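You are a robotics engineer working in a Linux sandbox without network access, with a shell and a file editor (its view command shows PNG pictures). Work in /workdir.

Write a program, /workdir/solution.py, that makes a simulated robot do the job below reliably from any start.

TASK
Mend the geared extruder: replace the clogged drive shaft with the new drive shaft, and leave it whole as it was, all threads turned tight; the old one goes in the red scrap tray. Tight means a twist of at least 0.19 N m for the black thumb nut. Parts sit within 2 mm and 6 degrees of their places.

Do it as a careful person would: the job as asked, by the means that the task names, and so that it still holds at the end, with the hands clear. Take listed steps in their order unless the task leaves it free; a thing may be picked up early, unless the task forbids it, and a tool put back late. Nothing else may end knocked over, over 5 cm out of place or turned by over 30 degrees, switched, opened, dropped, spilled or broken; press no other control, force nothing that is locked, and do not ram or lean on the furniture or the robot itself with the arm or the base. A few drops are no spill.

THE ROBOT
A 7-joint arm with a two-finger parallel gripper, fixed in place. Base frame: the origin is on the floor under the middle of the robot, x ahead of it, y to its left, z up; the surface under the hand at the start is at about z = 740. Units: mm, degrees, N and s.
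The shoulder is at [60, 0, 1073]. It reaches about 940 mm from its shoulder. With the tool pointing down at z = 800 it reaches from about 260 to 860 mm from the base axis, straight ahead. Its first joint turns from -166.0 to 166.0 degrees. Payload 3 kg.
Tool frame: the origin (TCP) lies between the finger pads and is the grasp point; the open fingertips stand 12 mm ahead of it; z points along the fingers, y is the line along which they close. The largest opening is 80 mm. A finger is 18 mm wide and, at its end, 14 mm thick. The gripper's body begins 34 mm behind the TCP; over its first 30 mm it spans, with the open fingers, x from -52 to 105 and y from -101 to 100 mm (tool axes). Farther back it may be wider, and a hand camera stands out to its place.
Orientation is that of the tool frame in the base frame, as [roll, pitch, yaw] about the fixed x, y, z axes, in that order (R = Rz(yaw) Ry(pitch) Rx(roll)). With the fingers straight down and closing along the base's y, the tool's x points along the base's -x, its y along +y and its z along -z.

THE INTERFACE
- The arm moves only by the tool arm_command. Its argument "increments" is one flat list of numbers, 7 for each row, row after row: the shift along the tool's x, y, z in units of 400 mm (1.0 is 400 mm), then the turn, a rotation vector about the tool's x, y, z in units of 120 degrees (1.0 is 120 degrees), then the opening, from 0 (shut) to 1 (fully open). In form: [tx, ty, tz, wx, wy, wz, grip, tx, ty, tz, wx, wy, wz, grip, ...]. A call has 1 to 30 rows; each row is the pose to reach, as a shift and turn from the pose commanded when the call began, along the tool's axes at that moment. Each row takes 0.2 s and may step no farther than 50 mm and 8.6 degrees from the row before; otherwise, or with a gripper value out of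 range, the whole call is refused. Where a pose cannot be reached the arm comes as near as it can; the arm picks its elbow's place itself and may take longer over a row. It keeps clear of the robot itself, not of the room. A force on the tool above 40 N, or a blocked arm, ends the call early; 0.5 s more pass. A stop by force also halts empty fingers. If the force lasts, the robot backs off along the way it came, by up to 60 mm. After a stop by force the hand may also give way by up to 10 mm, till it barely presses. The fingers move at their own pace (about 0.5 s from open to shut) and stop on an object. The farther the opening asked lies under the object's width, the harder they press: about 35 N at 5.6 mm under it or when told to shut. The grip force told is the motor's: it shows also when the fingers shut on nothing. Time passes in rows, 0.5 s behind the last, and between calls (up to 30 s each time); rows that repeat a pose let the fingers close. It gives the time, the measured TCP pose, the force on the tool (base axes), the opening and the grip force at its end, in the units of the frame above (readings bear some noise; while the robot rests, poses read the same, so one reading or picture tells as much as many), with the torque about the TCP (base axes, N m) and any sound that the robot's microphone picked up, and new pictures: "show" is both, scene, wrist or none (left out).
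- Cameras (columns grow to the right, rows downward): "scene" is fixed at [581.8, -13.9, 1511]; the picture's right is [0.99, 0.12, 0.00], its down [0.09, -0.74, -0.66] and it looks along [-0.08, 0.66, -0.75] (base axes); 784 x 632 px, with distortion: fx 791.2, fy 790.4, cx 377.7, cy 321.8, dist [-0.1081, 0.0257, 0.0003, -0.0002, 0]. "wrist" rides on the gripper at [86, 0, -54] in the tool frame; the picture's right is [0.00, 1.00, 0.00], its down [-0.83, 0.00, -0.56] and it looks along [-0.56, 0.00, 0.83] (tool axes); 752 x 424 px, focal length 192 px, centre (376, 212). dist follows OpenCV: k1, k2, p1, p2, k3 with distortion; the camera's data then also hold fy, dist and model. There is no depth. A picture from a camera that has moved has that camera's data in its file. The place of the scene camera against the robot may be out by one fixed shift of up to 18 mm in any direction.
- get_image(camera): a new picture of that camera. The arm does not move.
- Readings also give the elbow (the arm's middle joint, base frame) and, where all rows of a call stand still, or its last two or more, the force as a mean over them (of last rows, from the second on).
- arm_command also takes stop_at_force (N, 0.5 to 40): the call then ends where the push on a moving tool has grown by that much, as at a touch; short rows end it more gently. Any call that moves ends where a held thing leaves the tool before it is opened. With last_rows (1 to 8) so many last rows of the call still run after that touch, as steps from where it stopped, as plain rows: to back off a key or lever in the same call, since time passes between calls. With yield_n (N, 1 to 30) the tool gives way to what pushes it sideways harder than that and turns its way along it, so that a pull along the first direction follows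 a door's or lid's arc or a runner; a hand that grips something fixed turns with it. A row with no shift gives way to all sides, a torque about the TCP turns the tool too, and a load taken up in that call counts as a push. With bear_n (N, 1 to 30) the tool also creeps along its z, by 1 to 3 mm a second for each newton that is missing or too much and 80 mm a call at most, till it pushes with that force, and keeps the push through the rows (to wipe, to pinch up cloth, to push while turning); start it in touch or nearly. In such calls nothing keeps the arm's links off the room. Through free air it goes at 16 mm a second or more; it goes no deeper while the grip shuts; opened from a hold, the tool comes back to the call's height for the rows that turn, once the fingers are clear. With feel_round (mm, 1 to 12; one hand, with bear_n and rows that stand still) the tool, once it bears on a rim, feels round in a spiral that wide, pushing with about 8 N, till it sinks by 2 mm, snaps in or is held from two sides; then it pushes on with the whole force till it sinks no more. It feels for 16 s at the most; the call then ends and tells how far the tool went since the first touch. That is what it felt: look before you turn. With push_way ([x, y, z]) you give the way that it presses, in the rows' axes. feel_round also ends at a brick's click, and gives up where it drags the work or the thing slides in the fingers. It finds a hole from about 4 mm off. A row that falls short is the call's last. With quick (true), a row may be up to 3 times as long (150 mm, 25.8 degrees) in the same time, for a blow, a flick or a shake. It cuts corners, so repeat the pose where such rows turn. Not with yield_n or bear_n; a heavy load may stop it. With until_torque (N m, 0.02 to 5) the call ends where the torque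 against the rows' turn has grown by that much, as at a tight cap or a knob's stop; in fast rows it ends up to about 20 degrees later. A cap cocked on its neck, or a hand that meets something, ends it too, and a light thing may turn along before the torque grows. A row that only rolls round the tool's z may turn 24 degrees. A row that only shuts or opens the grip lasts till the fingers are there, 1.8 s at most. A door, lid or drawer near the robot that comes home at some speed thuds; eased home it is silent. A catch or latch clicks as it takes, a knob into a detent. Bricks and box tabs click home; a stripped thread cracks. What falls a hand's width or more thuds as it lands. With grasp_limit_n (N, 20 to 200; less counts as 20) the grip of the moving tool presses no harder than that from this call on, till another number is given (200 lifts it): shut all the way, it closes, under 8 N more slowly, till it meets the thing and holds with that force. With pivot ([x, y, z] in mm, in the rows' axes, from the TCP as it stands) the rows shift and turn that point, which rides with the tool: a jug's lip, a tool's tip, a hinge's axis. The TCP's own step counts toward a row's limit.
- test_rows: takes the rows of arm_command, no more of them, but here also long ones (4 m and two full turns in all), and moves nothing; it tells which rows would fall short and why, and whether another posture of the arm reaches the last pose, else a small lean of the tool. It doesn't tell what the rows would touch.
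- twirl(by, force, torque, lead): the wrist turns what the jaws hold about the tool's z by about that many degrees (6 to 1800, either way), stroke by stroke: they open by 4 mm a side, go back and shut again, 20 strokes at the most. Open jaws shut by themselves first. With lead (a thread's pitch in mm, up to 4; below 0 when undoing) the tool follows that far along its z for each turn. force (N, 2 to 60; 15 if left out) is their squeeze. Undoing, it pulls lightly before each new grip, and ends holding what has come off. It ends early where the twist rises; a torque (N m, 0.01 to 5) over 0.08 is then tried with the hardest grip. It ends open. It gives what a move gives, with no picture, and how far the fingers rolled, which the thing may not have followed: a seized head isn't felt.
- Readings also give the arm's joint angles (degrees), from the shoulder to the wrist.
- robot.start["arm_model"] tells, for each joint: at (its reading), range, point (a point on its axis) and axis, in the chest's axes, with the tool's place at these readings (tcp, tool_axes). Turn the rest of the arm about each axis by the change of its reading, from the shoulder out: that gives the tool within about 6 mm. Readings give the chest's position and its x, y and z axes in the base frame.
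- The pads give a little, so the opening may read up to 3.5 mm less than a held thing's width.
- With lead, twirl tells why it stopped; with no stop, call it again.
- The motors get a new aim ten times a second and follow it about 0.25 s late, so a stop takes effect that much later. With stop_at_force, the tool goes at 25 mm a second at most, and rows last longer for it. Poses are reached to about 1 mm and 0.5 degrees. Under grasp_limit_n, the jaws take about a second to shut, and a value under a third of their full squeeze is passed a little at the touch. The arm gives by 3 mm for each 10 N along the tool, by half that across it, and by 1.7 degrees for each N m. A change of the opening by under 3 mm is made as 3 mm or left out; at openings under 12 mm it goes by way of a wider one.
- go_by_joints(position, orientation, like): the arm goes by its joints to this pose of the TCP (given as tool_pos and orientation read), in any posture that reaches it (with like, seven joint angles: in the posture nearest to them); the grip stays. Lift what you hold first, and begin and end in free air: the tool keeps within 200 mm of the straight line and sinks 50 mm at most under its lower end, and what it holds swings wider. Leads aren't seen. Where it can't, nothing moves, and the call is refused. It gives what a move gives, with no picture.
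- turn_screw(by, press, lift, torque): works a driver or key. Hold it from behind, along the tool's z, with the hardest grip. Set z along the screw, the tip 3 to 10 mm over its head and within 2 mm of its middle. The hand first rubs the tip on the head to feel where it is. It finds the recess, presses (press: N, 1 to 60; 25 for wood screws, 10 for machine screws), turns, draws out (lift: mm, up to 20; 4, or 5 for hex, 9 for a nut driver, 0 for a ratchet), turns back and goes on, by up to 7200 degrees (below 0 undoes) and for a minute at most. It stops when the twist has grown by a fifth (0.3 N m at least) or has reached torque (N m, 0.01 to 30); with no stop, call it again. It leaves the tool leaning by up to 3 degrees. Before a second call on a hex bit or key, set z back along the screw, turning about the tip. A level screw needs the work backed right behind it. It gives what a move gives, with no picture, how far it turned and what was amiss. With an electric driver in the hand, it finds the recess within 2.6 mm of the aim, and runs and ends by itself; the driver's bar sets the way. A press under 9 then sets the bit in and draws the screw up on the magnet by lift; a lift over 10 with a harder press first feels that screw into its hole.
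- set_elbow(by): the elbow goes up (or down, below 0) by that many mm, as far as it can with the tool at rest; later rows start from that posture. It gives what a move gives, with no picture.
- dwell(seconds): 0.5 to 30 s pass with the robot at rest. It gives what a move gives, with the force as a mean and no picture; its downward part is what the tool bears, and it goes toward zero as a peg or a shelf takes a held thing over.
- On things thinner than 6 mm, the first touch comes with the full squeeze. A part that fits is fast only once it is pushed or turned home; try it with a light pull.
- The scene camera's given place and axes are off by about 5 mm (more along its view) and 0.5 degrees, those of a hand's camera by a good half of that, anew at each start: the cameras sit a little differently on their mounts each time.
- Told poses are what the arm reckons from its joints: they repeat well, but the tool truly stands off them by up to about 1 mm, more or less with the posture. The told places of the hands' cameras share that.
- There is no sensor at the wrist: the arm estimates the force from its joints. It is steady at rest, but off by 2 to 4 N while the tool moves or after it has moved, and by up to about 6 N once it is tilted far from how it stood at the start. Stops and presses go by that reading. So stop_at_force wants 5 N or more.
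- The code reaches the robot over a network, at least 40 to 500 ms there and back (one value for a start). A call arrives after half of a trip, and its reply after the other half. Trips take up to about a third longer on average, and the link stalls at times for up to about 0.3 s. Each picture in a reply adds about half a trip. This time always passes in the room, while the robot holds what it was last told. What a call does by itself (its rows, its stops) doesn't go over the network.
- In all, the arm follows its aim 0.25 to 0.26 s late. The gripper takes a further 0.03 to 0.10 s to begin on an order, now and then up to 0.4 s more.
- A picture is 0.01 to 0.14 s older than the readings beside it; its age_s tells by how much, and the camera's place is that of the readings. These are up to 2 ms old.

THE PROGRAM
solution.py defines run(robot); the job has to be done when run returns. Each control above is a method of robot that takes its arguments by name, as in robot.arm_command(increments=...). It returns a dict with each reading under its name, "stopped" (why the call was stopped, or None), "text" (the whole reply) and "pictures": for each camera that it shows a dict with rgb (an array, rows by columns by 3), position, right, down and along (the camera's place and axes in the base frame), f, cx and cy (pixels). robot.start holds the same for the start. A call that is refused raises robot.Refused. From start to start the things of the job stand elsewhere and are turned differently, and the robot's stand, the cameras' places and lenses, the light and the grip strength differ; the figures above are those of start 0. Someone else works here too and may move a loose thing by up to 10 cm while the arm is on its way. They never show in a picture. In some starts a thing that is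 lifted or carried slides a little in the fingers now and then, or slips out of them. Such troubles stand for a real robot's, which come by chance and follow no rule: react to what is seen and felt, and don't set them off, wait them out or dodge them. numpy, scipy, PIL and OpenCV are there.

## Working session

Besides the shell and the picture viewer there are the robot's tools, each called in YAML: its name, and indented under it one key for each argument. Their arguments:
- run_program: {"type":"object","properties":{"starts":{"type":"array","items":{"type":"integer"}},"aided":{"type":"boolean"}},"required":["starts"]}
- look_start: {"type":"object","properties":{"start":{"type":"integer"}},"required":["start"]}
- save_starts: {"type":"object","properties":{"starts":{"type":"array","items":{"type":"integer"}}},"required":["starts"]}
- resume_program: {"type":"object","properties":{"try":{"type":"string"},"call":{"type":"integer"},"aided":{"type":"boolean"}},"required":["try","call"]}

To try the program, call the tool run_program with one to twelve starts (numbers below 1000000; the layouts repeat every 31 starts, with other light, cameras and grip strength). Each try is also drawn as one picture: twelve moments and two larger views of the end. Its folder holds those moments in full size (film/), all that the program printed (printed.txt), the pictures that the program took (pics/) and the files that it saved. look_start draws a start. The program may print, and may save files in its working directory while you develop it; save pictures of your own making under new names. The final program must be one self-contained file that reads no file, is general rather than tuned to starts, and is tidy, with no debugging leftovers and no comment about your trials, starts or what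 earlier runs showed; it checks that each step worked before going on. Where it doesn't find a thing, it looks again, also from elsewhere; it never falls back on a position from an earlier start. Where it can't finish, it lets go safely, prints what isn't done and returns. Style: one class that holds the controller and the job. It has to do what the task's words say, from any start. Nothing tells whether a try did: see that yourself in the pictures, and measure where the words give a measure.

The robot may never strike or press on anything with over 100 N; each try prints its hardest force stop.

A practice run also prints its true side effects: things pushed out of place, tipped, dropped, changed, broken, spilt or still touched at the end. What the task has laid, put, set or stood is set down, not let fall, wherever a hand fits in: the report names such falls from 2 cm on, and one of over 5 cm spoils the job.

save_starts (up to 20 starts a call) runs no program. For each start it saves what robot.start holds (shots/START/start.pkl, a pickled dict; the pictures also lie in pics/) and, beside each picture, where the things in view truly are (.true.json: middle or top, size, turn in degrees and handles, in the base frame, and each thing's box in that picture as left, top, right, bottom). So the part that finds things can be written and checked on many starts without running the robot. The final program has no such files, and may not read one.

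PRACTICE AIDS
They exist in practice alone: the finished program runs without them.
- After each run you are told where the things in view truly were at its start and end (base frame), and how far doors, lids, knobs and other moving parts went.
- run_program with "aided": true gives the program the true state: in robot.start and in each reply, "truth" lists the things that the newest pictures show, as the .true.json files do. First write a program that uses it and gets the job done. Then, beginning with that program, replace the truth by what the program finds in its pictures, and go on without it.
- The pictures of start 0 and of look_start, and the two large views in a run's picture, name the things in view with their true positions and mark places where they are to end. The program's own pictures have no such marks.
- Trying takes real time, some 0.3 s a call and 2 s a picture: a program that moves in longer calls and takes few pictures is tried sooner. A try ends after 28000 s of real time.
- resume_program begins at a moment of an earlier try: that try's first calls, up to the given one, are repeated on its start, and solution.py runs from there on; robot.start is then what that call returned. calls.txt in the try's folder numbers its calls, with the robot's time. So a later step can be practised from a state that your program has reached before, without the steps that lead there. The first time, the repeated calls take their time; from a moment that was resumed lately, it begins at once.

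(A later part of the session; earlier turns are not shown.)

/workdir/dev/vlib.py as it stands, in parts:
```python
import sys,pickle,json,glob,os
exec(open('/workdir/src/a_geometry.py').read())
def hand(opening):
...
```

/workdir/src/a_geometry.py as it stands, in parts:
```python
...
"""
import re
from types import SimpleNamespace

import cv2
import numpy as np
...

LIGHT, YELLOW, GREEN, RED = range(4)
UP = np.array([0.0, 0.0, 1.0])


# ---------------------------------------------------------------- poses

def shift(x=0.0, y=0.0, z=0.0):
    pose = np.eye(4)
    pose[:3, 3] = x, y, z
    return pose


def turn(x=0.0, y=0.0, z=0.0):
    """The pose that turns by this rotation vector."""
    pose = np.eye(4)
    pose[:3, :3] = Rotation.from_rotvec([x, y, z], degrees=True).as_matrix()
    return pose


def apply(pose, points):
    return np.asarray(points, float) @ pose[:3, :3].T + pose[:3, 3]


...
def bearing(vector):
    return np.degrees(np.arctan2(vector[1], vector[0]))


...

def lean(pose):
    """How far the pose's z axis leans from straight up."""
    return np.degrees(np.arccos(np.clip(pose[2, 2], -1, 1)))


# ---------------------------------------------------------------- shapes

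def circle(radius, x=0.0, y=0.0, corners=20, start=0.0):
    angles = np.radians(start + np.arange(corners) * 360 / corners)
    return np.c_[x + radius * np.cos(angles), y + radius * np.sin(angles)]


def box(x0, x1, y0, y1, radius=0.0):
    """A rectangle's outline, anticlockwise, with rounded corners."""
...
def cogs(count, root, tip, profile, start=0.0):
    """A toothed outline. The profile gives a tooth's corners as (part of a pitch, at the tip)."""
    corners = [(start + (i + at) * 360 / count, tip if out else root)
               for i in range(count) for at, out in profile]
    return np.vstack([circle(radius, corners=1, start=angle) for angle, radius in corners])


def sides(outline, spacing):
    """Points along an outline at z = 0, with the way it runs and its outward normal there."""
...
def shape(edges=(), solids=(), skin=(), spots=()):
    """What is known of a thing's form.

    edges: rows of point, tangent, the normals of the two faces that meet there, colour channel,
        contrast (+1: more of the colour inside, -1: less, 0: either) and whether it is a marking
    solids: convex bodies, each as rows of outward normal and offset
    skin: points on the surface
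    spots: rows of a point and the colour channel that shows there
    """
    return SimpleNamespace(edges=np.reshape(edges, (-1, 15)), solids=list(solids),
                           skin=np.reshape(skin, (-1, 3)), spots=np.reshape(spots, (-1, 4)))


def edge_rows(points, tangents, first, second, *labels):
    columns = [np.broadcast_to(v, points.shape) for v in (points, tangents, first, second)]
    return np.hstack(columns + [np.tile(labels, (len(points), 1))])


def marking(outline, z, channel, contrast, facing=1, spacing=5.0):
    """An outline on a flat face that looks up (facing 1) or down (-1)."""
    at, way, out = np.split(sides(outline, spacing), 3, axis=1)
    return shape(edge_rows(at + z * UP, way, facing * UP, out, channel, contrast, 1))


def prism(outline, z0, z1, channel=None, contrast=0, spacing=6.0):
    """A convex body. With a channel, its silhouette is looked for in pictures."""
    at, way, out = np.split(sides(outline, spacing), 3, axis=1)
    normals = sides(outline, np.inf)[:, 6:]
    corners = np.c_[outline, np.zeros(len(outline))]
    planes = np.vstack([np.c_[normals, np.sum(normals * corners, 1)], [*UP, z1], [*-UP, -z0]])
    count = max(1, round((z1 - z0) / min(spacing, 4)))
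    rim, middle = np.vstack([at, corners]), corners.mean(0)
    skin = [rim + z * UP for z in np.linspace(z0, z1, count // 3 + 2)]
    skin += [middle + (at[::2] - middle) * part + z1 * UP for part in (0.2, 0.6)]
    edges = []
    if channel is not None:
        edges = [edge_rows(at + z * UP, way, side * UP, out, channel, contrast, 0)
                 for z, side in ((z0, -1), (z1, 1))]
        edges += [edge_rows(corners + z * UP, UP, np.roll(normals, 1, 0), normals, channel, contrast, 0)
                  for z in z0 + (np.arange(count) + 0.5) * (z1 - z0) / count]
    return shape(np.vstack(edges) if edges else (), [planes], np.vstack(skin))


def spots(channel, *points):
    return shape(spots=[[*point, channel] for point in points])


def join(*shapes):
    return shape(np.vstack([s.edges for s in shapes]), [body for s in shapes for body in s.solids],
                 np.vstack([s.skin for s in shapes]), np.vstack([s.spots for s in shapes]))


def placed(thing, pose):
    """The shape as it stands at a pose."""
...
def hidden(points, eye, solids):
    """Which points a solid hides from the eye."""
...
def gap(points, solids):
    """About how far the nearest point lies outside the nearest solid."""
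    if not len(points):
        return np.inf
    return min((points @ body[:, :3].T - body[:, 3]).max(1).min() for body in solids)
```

```bash
cd /workdir; python3 - <<'E'
s=open('src/a_geometry.py').read()
s=s.replace("""import re
from types""","""import re
from functools import cache
from itertools import product
from types""")
s=s.replace("""LIGHT, YELLOW, GREEN, RED = range(4)
UP = np.array([0.0, 0.0, 1.0])
""","""LIGHT, YELLOW, GREEN, RED = range(4)
UP = np.array([0.0, 0.0, 1.0])
DOWN = np.diag([-1.0, 1.0, -1.0, 1.0])
TABLE_HEIGHT = 740.0
TIGHT_TWIST = 0.35
""")
s=s.replace("""        contrast (+1: more of the colour inside, -1: less, 0: either) and whether it is a marking
""","""        contrast (+1: more of the colour inside, -1: less, 0: either), whether it is a marking,
        and the size of the detail that it belongs to
""")
s=s.replace("spots: rows of a point and the colour channel that shows there","spots: rows of a point and the colour channel that shows there (LIGHT stands for black)")
s=s.replace("np.reshape(edges, (-1, 15))","np.reshape(edges, (-1, 16))")
s=s.replace("def marking(outline, z, channel, contrast, facing=1, spacing=5.0):","def marking(outline, z, channel, contrast, facing=1, detail=np.inf):")
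s=s.replace("""    at, way, out = np.split(sides(outline, spacing), 3, axis=1)
    return shape(edge_rows(at + z * UP, way, facing * UP, out, channel, contrast, 1))""","""    at, way, out = np.split(sides(outline, 5), 3, axis=1)
    return shape(edge_rows(at + z * UP, way, facing * UP, out, channel, contrast, 1, detail))""")
s=s.replace("channel, contrast, 0)\n                 for z, side","channel, contrast, 0, np.inf)\n                 for z, side")
s=s.replace("""        edges += [edge_rows(corners + z * UP, UP, np.roll(normals, 1, 0), normals, channel, contrast, 0)
""","""        edges += [edge_rows(corners + z * UP, UP, np.roll(normals, 1, 0), normals,
                            channel, contrast, 0, np.inf)
""")
s=s.replace('''def lean(pose):
    """How far the pose's z axis leans from straight up."""
    return np.degrees(np.arccos(np.clip(pose[2, 2], -1, 1)))
''','''def lean(pose):
    """How far the pose's z axis leans from straight up."""
    return np.degrees(np.arccos(np.clip(pose[2, 2], -1, 1)))


def grid(xs, ys, zs=(0,)):
    return np.array(list(product(xs, ys, zs)), float)
''')
s=s.replace('''    if not len(points):
        return np.inf
    return min(''','''    return min(''')
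open('src/a_geometry.py','w').write(s)
E
cat > src/b_parts.py <<'E'


# ---------------------------------------------------------------- the things of the job

GEAR = join(
    prism(circle(30), 0, 11.4),
    prism(circle(11), 11.4, 25, LIGHT),
    marking(circle(11), 25, LIGHT, 0),
    marking(cogs(39, 28.3, 31.9, [(-0.33, 0), (-0.11, 1), (0.11, 1), (0.33, 0)], 90),
            11.4, LIGHT, 1, detail=2.3),
    *[marking(circle(5.86, x, y, 14), 11.4, LIGHT, -1) for x, y in circle(19.35, 0, 0, 6, 30)])

NUT = join(
    prism(circle(13, corners=24), 0, 14.8, LIGHT, -1, spacing=4),
    marking(circle(5, corners=16), 14.8, YELLOW, 1),
    spots(LIGHT, *np.c_[circle(8.5, corners=6), np.full(6, 12)]))

COVER = join(
    prism(box(-76, 76, -15.9, 15.9, 9), 0.8, 9.4, GREEN, 1),
    marking(circle(8.2), 10, GREEN, -1, detail=2),
    marking(circle(7.1), 10, GREEN, 1, detail=2),
    *[marking(circle(3.5, x, corners=12), 10, GREEN, -1, detail=5) for x in (-61.5, 0, 61.5)],
    spots(GREEN, *grid((-45, -20, 20, 45), (-6, 6), (8,))))

SHAFT = join(
    prism(circle(3.95, corners=12), 0, 10.3, LIGHT, spacing=3),
    prism(circle(8.6, corners=24), 10.3, 27.3, YELLOW, 1, spacing=3),
    prism(circle(3.7, corners=12), 27.3, 67.5, LIGHT, spacing=3),
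    spots(YELLOW, (0, 0, 19), (0, 0, 25)))

TRAY = join(
    shape(prism(box(-39, 39, -58.5, 58.5, 6), 0, 27, RED, 1).edges),
    prism(box(-39, 39, -58.5, 58.5), 0, 3),
    *[prism(box(x, x + 3, -58.5, 58.5), 0, 27) for x in (-39, 36)],
    *[prism(box(-39, 39, y, y + 3), 0, 27) for y in (-58.5, 55.5)],
    spots(RED, *grid((-25, 25), (-45, 0, 45), (15,))))

# Base plate, block, idler, motor, pinion, hot end, and the two pillars with their studs.
BODY = join(
    prism(box(-84.5, 84.5, -44.3, 69.4), 0, 7.4, LIGHT, -1, spacing=10),
    prism(box(-76, 76, -34, 16), 7, 25),
    prism(circle(11, 0, -22, 8), 25, 38),
    prism(box(-21, 21, 19, 61), 7, 55),
    prism(circle(9.5, 0, 40.5, 8), 55, 76),
    prism(box(76, 126, -12, 12), 0, 45),
    prism(box(-106, -76, -10, 10), 0, 8),
    *[prism(box(x, x + 26, -25, 16), 25, 46) for x in (-76, 50)],
    *[prism(circle(3, x, corners=6), 46, 67) for x in (-61.5, 61.5)])

# In the extruder's frame: the table, and the instruction card that leans back behind the motor.
BOUNDS = [np.array([[0.0, 0.0, 1.0, 0.0]]), np.array([[0.0, -0.947, 0.321, -173.3]])]
BENCH = (-300, 270, -320, 180)


@cache
def fingers(opening, margin=0.0):
    """The fingers and the gripper's body in the tool frame, with a margin round them."""
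    half, side = opening / 2, margin / 2
    return join(prism(box(-32 - margin, 32 + margin, -101 - margin, 101 + margin), -110, margin - 34),
                *[prism(box(-9 - side, 9 + side, *sorted((way * half, way * (half + thick + side)))),
                        z0, z1)
                  for way in (-1, 1) for thick, z0, z1 in ((15, -4, 12), (25, -34, -4))])


@cache
def hand(opening, margin):
    """The fingers, the body, the camera and the wrist."""
    return join(fingers(opening, margin),
                prism(box(-52 - margin, 110 + margin, -24 - margin, 24 + margin), -110, margin - 35),
                prism(circle(55 + margin, corners=8), -260, -110, spacing=25))


def grips(x, heights, yaws, tilts=(0,), backs=(0,)):
    """Tool poses in a part's frame, each with its cost. Earlier heights are the better ones."""
    return [(4 * heights.index(z) + abs(tilt) + back,
             turn(z=yaw) @ shift(x, 0, z) @ DOWN @ turn(y=tilt) @ shift(z=-back))
            for z, yaw, tilt, back in product(heights, yaws, tilts, backs)]


def part(name, form, seat, period, width, holds, rests=()):
    """A loose thing.

    seat: its place in the extruder's frame
    period: the turn about its z after which it is the same again
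    width: the opening that the fingers have on it
    holds: the ways to grip it
    rests: the ways in which it can lie on a table, other than upright
    """
    return SimpleNamespace(name=name, form=form, seat=seat, period=period, width=width, holds=holds,
                           rests=[np.eye(4), *rests], pose=None)
E
cat > src/c_see.py <<'E'

    # ------------------------------------------------------------ pictures

    def view(self, picture, tool=None):
        """A picture with its camera, split into brightness and three colour channels."""
        told = np.eye(4)
        told[:3] = np.transpose([picture[key] for key in ("right", "down", "along", "position")])
        rgb = cv2.GaussianBlur(picture["rgb"].astype(np.float32), (0, 0), 0.6)
        logs = np.log(rgb + 8)
        sample = logs[::4, ::4].reshape(-1, 3)
        logs -= np.median(sample - sample.mean(1, keepdims=True), 0) + np.median(sample)
        r, g, b = cv2.split(logs)
        colours = cv2.merge([logs.max(2),
                             np.clip(np.minimum(r, g) - b - np.maximum(g - r, 0), 0.1, 0.7),
                             np.clip(g - np.maximum(r, b), 0.05, 0.5),
                             np.clip(r - np.maximum(g, b), 0.35, 1.0)])
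        return SimpleNamespace(
            told=told, tool=tool, rgb=rgb, colours=colours, slopes={}, dist=picture.get("dist"),
            focus=np.array([picture["f"], picture.get("fy", picture["f"])]),
            centre=np.array([picture["cx"], picture["cy"]]) - 0.5,
            size=np.array(rgb.shape[1::-1]),
            blocks=[] if tool is None else placed(fingers(round(self.opening)), tool).solids)

    def look(self, camera="wrist"):
        picture = self.robot.get_image(camera=camera)["pictures"][camera]
        return self.view(picture, self.tool if camera == "wrist" else None)

    def camera(self, view, mount=None):
        """The camera's pose. The wrist camera's is corrected by how it really sits on the hand."""
        if view.tool is None:
            return view.told
        mount = self.mount if mount is None else mount
        return shift(*view.tool[:3, :3] @ mount[:3]) @ view.told @ turn(*mount[3:])

    def project(self, view, points, mount=None):
        camera = self.camera(view, mount)
        local = (points - camera[:3, 3]) @ camera[:3, :3]
        xy = local[..., :2] / np.maximum(local[..., 2:], 1)
        if view.dist is not None:
            square = np.minimum((xy * xy).sum(-1, keepdims=True), 1)
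            xy = xy * (1 + view.dist[0] * square + view.dist[1] * square ** 2)
        return xy * view.focus + view.centre

    def outline(self, form, pose, view, others, finest):
        """The edges that should show, without detail of under so many pixels.

        Gives their points, outward normals in the picture, channels and contrasts.
        """
        thing, eye = placed(form, pose), self.camera(view)[:3, 3]
        edges = thing.edges
        rays, at = eye - edges[:, :3], self.project(view, edges[:, :3])
        first, second = ((rays * edges[:, i:i + 3]).sum(1) > 0 for i in (6, 9))
        edges = edges[np.where(edges[:, 14] > 0, first, first != second)
                      & (edges[:, 15] * view.focus[0] > finest * norm(rays, axis=1))
                      & ((at > 2) & (at < view.size - 3)).all(1)]
        edges = edges[~hidden(edges[:, :3], eye, [*thing.solids, *view.blocks, *others])]
        points = edges[:, :3]
        outward = edges[:, 9:12] + edges[:, 6:9] * (1 - edges[:, 14:15])
        along, out = (self.project(view, points + 0.1 * way) - self.project(view, points)
                      for way in (edges[:, 3:6], outward))
        normals = along[:, ::-1] * [1, -1] / np.maximum(norm(along, axis=1, keepdims=True), 1e-9)
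        normals *= np.sign((normals * out).sum(1, keepdims=True))
        return points, normals, edges[:, 12].astype(int), edges[:, 13]

    @staticmethod
    def pixels(view, at):
        """The row and column indices of these places in a picture."""
        at = np.clip(np.rint(at), 0, view.size - 1).astype(int)
        return at[..., 1], at[..., 0]

    def agreement(self, view, at, normals, channels, contrasts, blur):
        """How well the picture's edges at these places lie as expected, from 0 to 1."""
        if blur not in view.slopes:
            smooth = cv2.GaussianBlur(view.colours, (0, 0), blur)
            slope = np.stack([np.gradient(smooth, axis=1), np.gradient(smooth, axis=0)], -1)
            slope /= np.sqrt((slope ** 2).sum(-1, keepdims=True) + (0.04 / (blur + 0.5)) ** 2)
            slope[[0, -1]] = slope[:, [0, -1]] = 0
            view.slopes[blur] = slope
        fall = -(view.slopes[blur][(*self.pixels(view, at), channels)] * normals).sum(-1)
        return np.where(contrasts == 0, np.abs(fall), np.maximum(fall * contrasts, 0)) ** 4

    def tinted(self, form, pose, offsets, view):
        """For each shift of a pose, whether the picture has the thing's colour there."""
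        if not len(form.spots):
            return np.ones(len(offsets), bool)
        channels = form.spots[:, 3].astype(int)
        at = self.project(view, apply(pose, form.spots[:, :3]) + offsets[:, None])
        values = view.colours[(*self.pixels(view, at), channels)]
        shows = np.where(channels == LIGHT, values < -0.3, values > np.array([0, 0.2, 0.12, 0.5])[channels])
        return (shows & ((at > 0) & (at < view.size)).all(-1)).mean(1) > 0.3

    def search(self, form, poses, offsets, view, others, blur):
        """Try each pose at each shift. Gives the best of every 40 mm tile, best first."""
        tiles = np.unique(np.rint(offsets / 40), axis=0, return_inverse=True)[1].ravel()
        found = []
        for pose in poses:
            likely = self.tinted(form, pose, offsets, view)
            for tile in np.unique(tiles[likely]):
                group = offsets[likely & (tiles == tile)]
                middle = group.mean(0)
                edges = self.outline(form, shift(*middle) @ pose, view, others, 6 * blur)
                points, *looks = (column[::len(column) // 120 + 1] for column in edges)
                at = self.project(view, points + (group - middle)[:, None])
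                worth = self.agreement(view, at, *looks, blur).sum(1) / (len(points) + 10)
                found.append((worth.max(), shift(*group[worth.argmax()]) @ pose))
        return [pose for _, pose in sorted(found, key=lambda item: -item[0])]

    def matches(self, form, pose, view, others, reach):
        """Pair the expected edge points with the picture's edges within so many pixels."""
        points, normals, *looks = self.outline(form, pose, view, others, 1.4 * reach)
        if not len(points):
            return points, normals, normals, np.zeros(0)
        steps = np.arange(-reach - 1, reach + 1.01, 0.5)
        expected = self.project(view, points)
        at = expected + steps[:, None, None] * normals
        profile = cv2.remap(view.rgb, at.astype(np.float32), None, cv2.INTER_CUBIC,
                            borderMode=cv2.BORDER_REPLICATE)
        rise = norm(profile[2:] - profile[:-2], axis=2)
        agree = self.agreement(view, at[2:-2], normals, *looks, 0.7)
        agree *= (rise[1:-1] >= rise[2:]) & (rise[1:-1] > rise[:-2]) & (agree > 0.15)
        best = (agree * np.sqrt(rise[1:-1]) * np.exp(-0.5 * (steps[2:-2, None] / reach) ** 2)).argmax(0)
        each = np.arange(len(points))
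        a, b, c = (rise[best + i, each] for i in range(3))
        off = steps[best + 2] + np.clip(0.25 * (a - c) / np.minimum(a - 2 * b + c, -1e-6), -0.5, 0.5)
        return apply(inv(pose), points), normals, expected + off[:, None] * normals, agree[best, each]

    def fit(self, form, pose, views, others, slack, axes=None, reaches=(4, 2.5, 1.5)):
        """Bring a thing's edges onto those in the pictures. Gives a score from 0 to 1 and the pose.

        slack: how far the pose may be off along and about the axes (six values), and optionally
            how far the wrist camera's mount may be (six more), which is then corrected too
        """
        axes = shift(*pose[:3, 3]) if axes is None else axes
        slack, start, mount = np.r_[slack, np.zeros(12 - len(slack))], pose, self.mount

        def unpack(guess):
            change = np.zeros(12)
            change[slack > 0] = guess * slack[slack > 0]
            moved = axes @ shift(*change[:3]) @ turn(*change[3:6]) @ inv(axes) @ start
            return moved, mount + change[6:]

        def misses(guess):
            moved, fitted = unpack(guess)
            return np.concatenate([((self.project(view, apply(moved, points), fitted) - seen) * normals).sum(1)
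                                   for view, (points, normals, seen, _) in zip(views, pairs)])

        guess = np.zeros(np.count_nonzero(slack))
        for reach in reaches:
            pairs = [self.matches(form, pose, view, others, reach) for view in views]
            weights = np.concatenate([pair[3] for pair in pairs])
            guess = least_squares(lambda x: np.r_[weights * misses(x), 0.3 * x], guess,
                                  loss="cauchy", f_scale=reach / 4, max_nfev=15).x
            pose, self.mount = unpack(guess)
        return weights @ np.exp(-misses(guess) ** 2) / (len(weights) + 10), pose
E
cat > dev/t0.py <<'E'
import pickle,json,glob,time,sys
src=open('/workdir/src/a_geometry.py').read()+open('/workdir/src/b_parts.py').read()+'\nclass S:\n    mount=np.zeros(6); opening=80\n'+open('/workdir/src/c_see.py').read()
exec(src)
WHOLE=join(BODY,placed(GEAR,shift(z=56)),placed(COVER,shift(z=46)),*[placed(NUT,shift(x,0,56)) for x in(-61.5,61.5)],shape(solids=placed(SHAFT,shift(z=16)).solids))
def load(s,f):
    d=pickle.load(open(f,'rb')); T=np.eye(4); T[:3,:3]=d['R']; T[:3,3]=d['p']; s.opening=d['opening']
    v=s.view(d['pic'],T); v.truth=d['truth']; return v
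def draw(s,items,view,scale=4,pad=15,others=()):
    pts=[(s.project(view,s.outline(t,T,view,others,2)[0])) for t,T in items]; A=np.vstack(pts)
    if not len(A): return np.zeros((9,9,3),'u1')
    lo=np.maximum(A.min(0).astype(int)-pad,0); hi=np.minimum(A.max(0).astype(int)+pad,view.rgb.shape[1::-1])
    im=cv2.resize((255*(view.rgb[lo[1]:hi[1],lo[0]:hi[0]].clip(0,255)/255)**.75).astype('u1'),None,fx=scale,fy=scale,interpolation=cv2.INTER_CUBIC)
    for p in (A-lo+.5)*scale-.5: cv2.circle(im,tuple(np.rint(p).astype(int)),1,(255,0,255),-1)
    return im
def sheet(ims,out='/tmp/a.png',W=1500):
    rows=[];row=[];w=0
    for im in ims:
        im=im[:,:W]
        if w+im.shape[1]>W and row: rows.append(row);row=[];w=0
        row.append(im);w+=im.shape[1]
    rows.append(row); R=[]
    for row in rows:
        h=max(i.shape[0] for i in row); r=np.hstack([cv2.copyMakeBorder(i,0,h-i.shape[0],0,0,0) for i in row]); R.append(cv2.copyMakeBorder(r,0,0,0,W-r.shape[1],0))
    cv2.imwrite(out,np.vstack(R)[...,::-1])
E
cat > dev/t1.py <<'E'
from t0 import *
WHOLE.spots=placed(COVER,shift(z=46)).spots[[0,1,6,7]]
for st in range(int(sys.argv[1]),31,2):
    d=pickle.load(open(f'/workdir/shots/{st}/start.pkl','rb')); s=S(); t=time.time()
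    tr={t['name']:t for t in json.load(open(f'/workdir/shots/{st}/pics/000_scene.true.json'))['things']}
    v=s.view(d['pictures']['scene'])
    cells=grid(np.arange(-500,950,4),np.arange(-950,950,4)); r=norm(cells[:,:2]-[60,0],axis=1); cells=cells[(r>300)&(r<900)]
    c=s.search(WHOLE,[shift(z=740)@turn(z=y) for y in range(0,360,8)],cells,v,[],2.0); t1=time.time()-t
    f=[s.fit(WHOLE,p,[v],[],(8,8,8,1,1,4),reaches=(6,4,2.5,1.5)) for p in c[:6]]
    b=max(f,key=lambda x:x[0]); g=tr['big white gear']
    print(st,len(c),[round(x[0],2) for x in f],(b[1][:3,3]-g['centre']+[0,0,68]).round(),round(bearing(b[1][:2,0])),g['yaw'],round(t1,1),round(time.time()-t,1),flush=True)
E
cd dev; (python3 t1.py 0 > /tmp/o0 2>&1 & python3 t1.py 1 > /tmp/o1 2>&1; wait); sed 's/np.float64//g' /tmp/o0 /tmp/o1
```

```text
0 982 [(0.56), (0.65), (0.65), (0.19), (0.17), (0.56)] [-9. -1.  0.] -45 -45.0 6.5 6.8
2 611 [(0.59), (0.49), (0.49), (0.59), (0.59), (0.59)] [-25.  -2.   5.] -45 -45.0 5.3 5.5
4 710 [(0.58), (0.47), (0.57), (0.22), (0.22), (0.48)] [ 3. 15.  8.] -45 -45.0 5.5 5.8
6 913 [(0.64), (0.64), (0.54), (0.54), (0.54), (0.54)] [-3. -1.  1.] 0 0.0 6.2 6.5
8 1332 [(0.62), (0.62), (0.52), (0.52), (0.52), (0.22)] [-2.  4. -4.] 1 0.0 7.5 7.8
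10 749 [(0.45), (0.59), (0.59), (0.45), (0.18), (0.17)] [15. -5. -7.] -45 -45.0 5.8 6.2
12 1381 [(0.48), (0.59), (0.59), (0.48), (0.18), (0.19)] [ -9. -20.  12.] -46 -45.0 7.9 8.2
14 945 [(0.6), (0.52), (0.52), (0.61), (0.61), (0.6)] [18.  4.  5.] -1 0.0 6.5 6.8
16 1194 [(0.55), (0.46), (0.46), (0.55), (0.16), (0.55)] [17.  3.  4.] 0 0.0 7.2 7.5
18 1841 [(0.6), (0.51), (0.6), (0.51), (0.6), (0.19)] [10.  1. -8.] -90 -90.0 9.2 9.5
20 1327 [(0.65), (0.54), (0.54), (0.18), (0.21), (0.65)] [ 1. -1.  7.] 0 0.0 7.4 7.7
22 936 [(0.56), (0.45), (0.56), (0.2), (0.21), (0.19)] [ 1. -6.  1.] -45 -45.0 6.1 6.5
24 1130 [(0.63), (0.63), (0.52), (0.53), (0.19), (0.63)] [ 7. -0.  5.] 0 0.0 6.9 7.2
26 774 [(0.63), (0.49), (0.49), (0.63), (0.18), (0.15)] [-2.  3.  3.] 0 0.0 5.7 6.0
28 1217 [(0.65), (0.55), (0.55), (0.17), (0.65), (0.21)] [  2. -21.  11.] 1 0.0 7.3 7.6
30 1750 [(0.52), (0.6), (0.6), (0.19), (0.52), (0.52)] [-20.  -4.  -1.] -44 -45.0 8.8 9.1
1 914 [(0.63), (0.62), (0.52), (0.53), (0.53), (0.52)] [-1. 12.  3.] -135 -135.0 6.4 6.6
3 1119 [(0.54), (0.64), (0.63), (0.17), (0.55), (0.15)] [-14.  -2.  -9.] -44 -45.0 7.0 7.3
5 1039 [(0.57), (0.43), (0.43), (0.57), (0.14), (0.57)] [-12.   0.  -5.] 0 0.0 6.5 6.9
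7 878 [(0.58), (0.37), (0.37), (0.17), (0.58), (0.17)] [-11. -11.   7.] 0 0.0 6.1 6.4
9 1054 [(0.66), (0.55), (0.55), (0.19), (0.66), (0.2)] [-11.   2.  11.] 0 0.0 6.6 7.0
11 1323 [(0.64), (0.56), (0.55), (0.63), (0.19), (0.14)] [-3. -6. -3.] 0 0.0 7.9 8.2
13 1261 [(0.61), (0.61), (0.55), (0.54), (0.55), (0.55)] [-4. 19.  2.] 0 0.0 7.6 7.9
15 1506 [(0.6), (0.52), (0.59), (0.59), (0.59), (0.52)] [-6. 14. -6.] -45 -45.0 8.2 8.5
17 1635 [(0.54), (0.65), (0.55), (0.65), (0.65), (0.65)] [ 3. 12. -6.] -45 -45.0 8.5 8.8
19 1113 [(0.59), (0.45), (0.45), (0.59), (0.2), (0.19)] [ 8. 20. -4.] 0 0.0 6.9 7.2
21 909 [(0.59), (0.49), (0.48), (0.2), (0.17), (0.59)] [4. 9. 9.] 0 0.0 6.1 6.4
23 1525 [(0.48), (0.57), (0.57), (0.57), (0.18), (0.49)] [-20.  -0.  -6.] -44 -45.0 8.1 8.3
25 993 [(0.63), (0.53), (0.53), (0.63), (0.17), (0.2)] [-18.  14.   4.] -135 -135.0 6.3 6.6
27 2140 [(0.52), (0.6), (0.6), (0.19), (0.15), (0.18)] [-5. 14. -1.] -44 -45.0 10.0 10.3
29 1745 [(0.54), (0.65), (0.65), (0.23), (0.21), (0.21)] [1. 3. 5.] -45 -45.0 9.0 9.3
```

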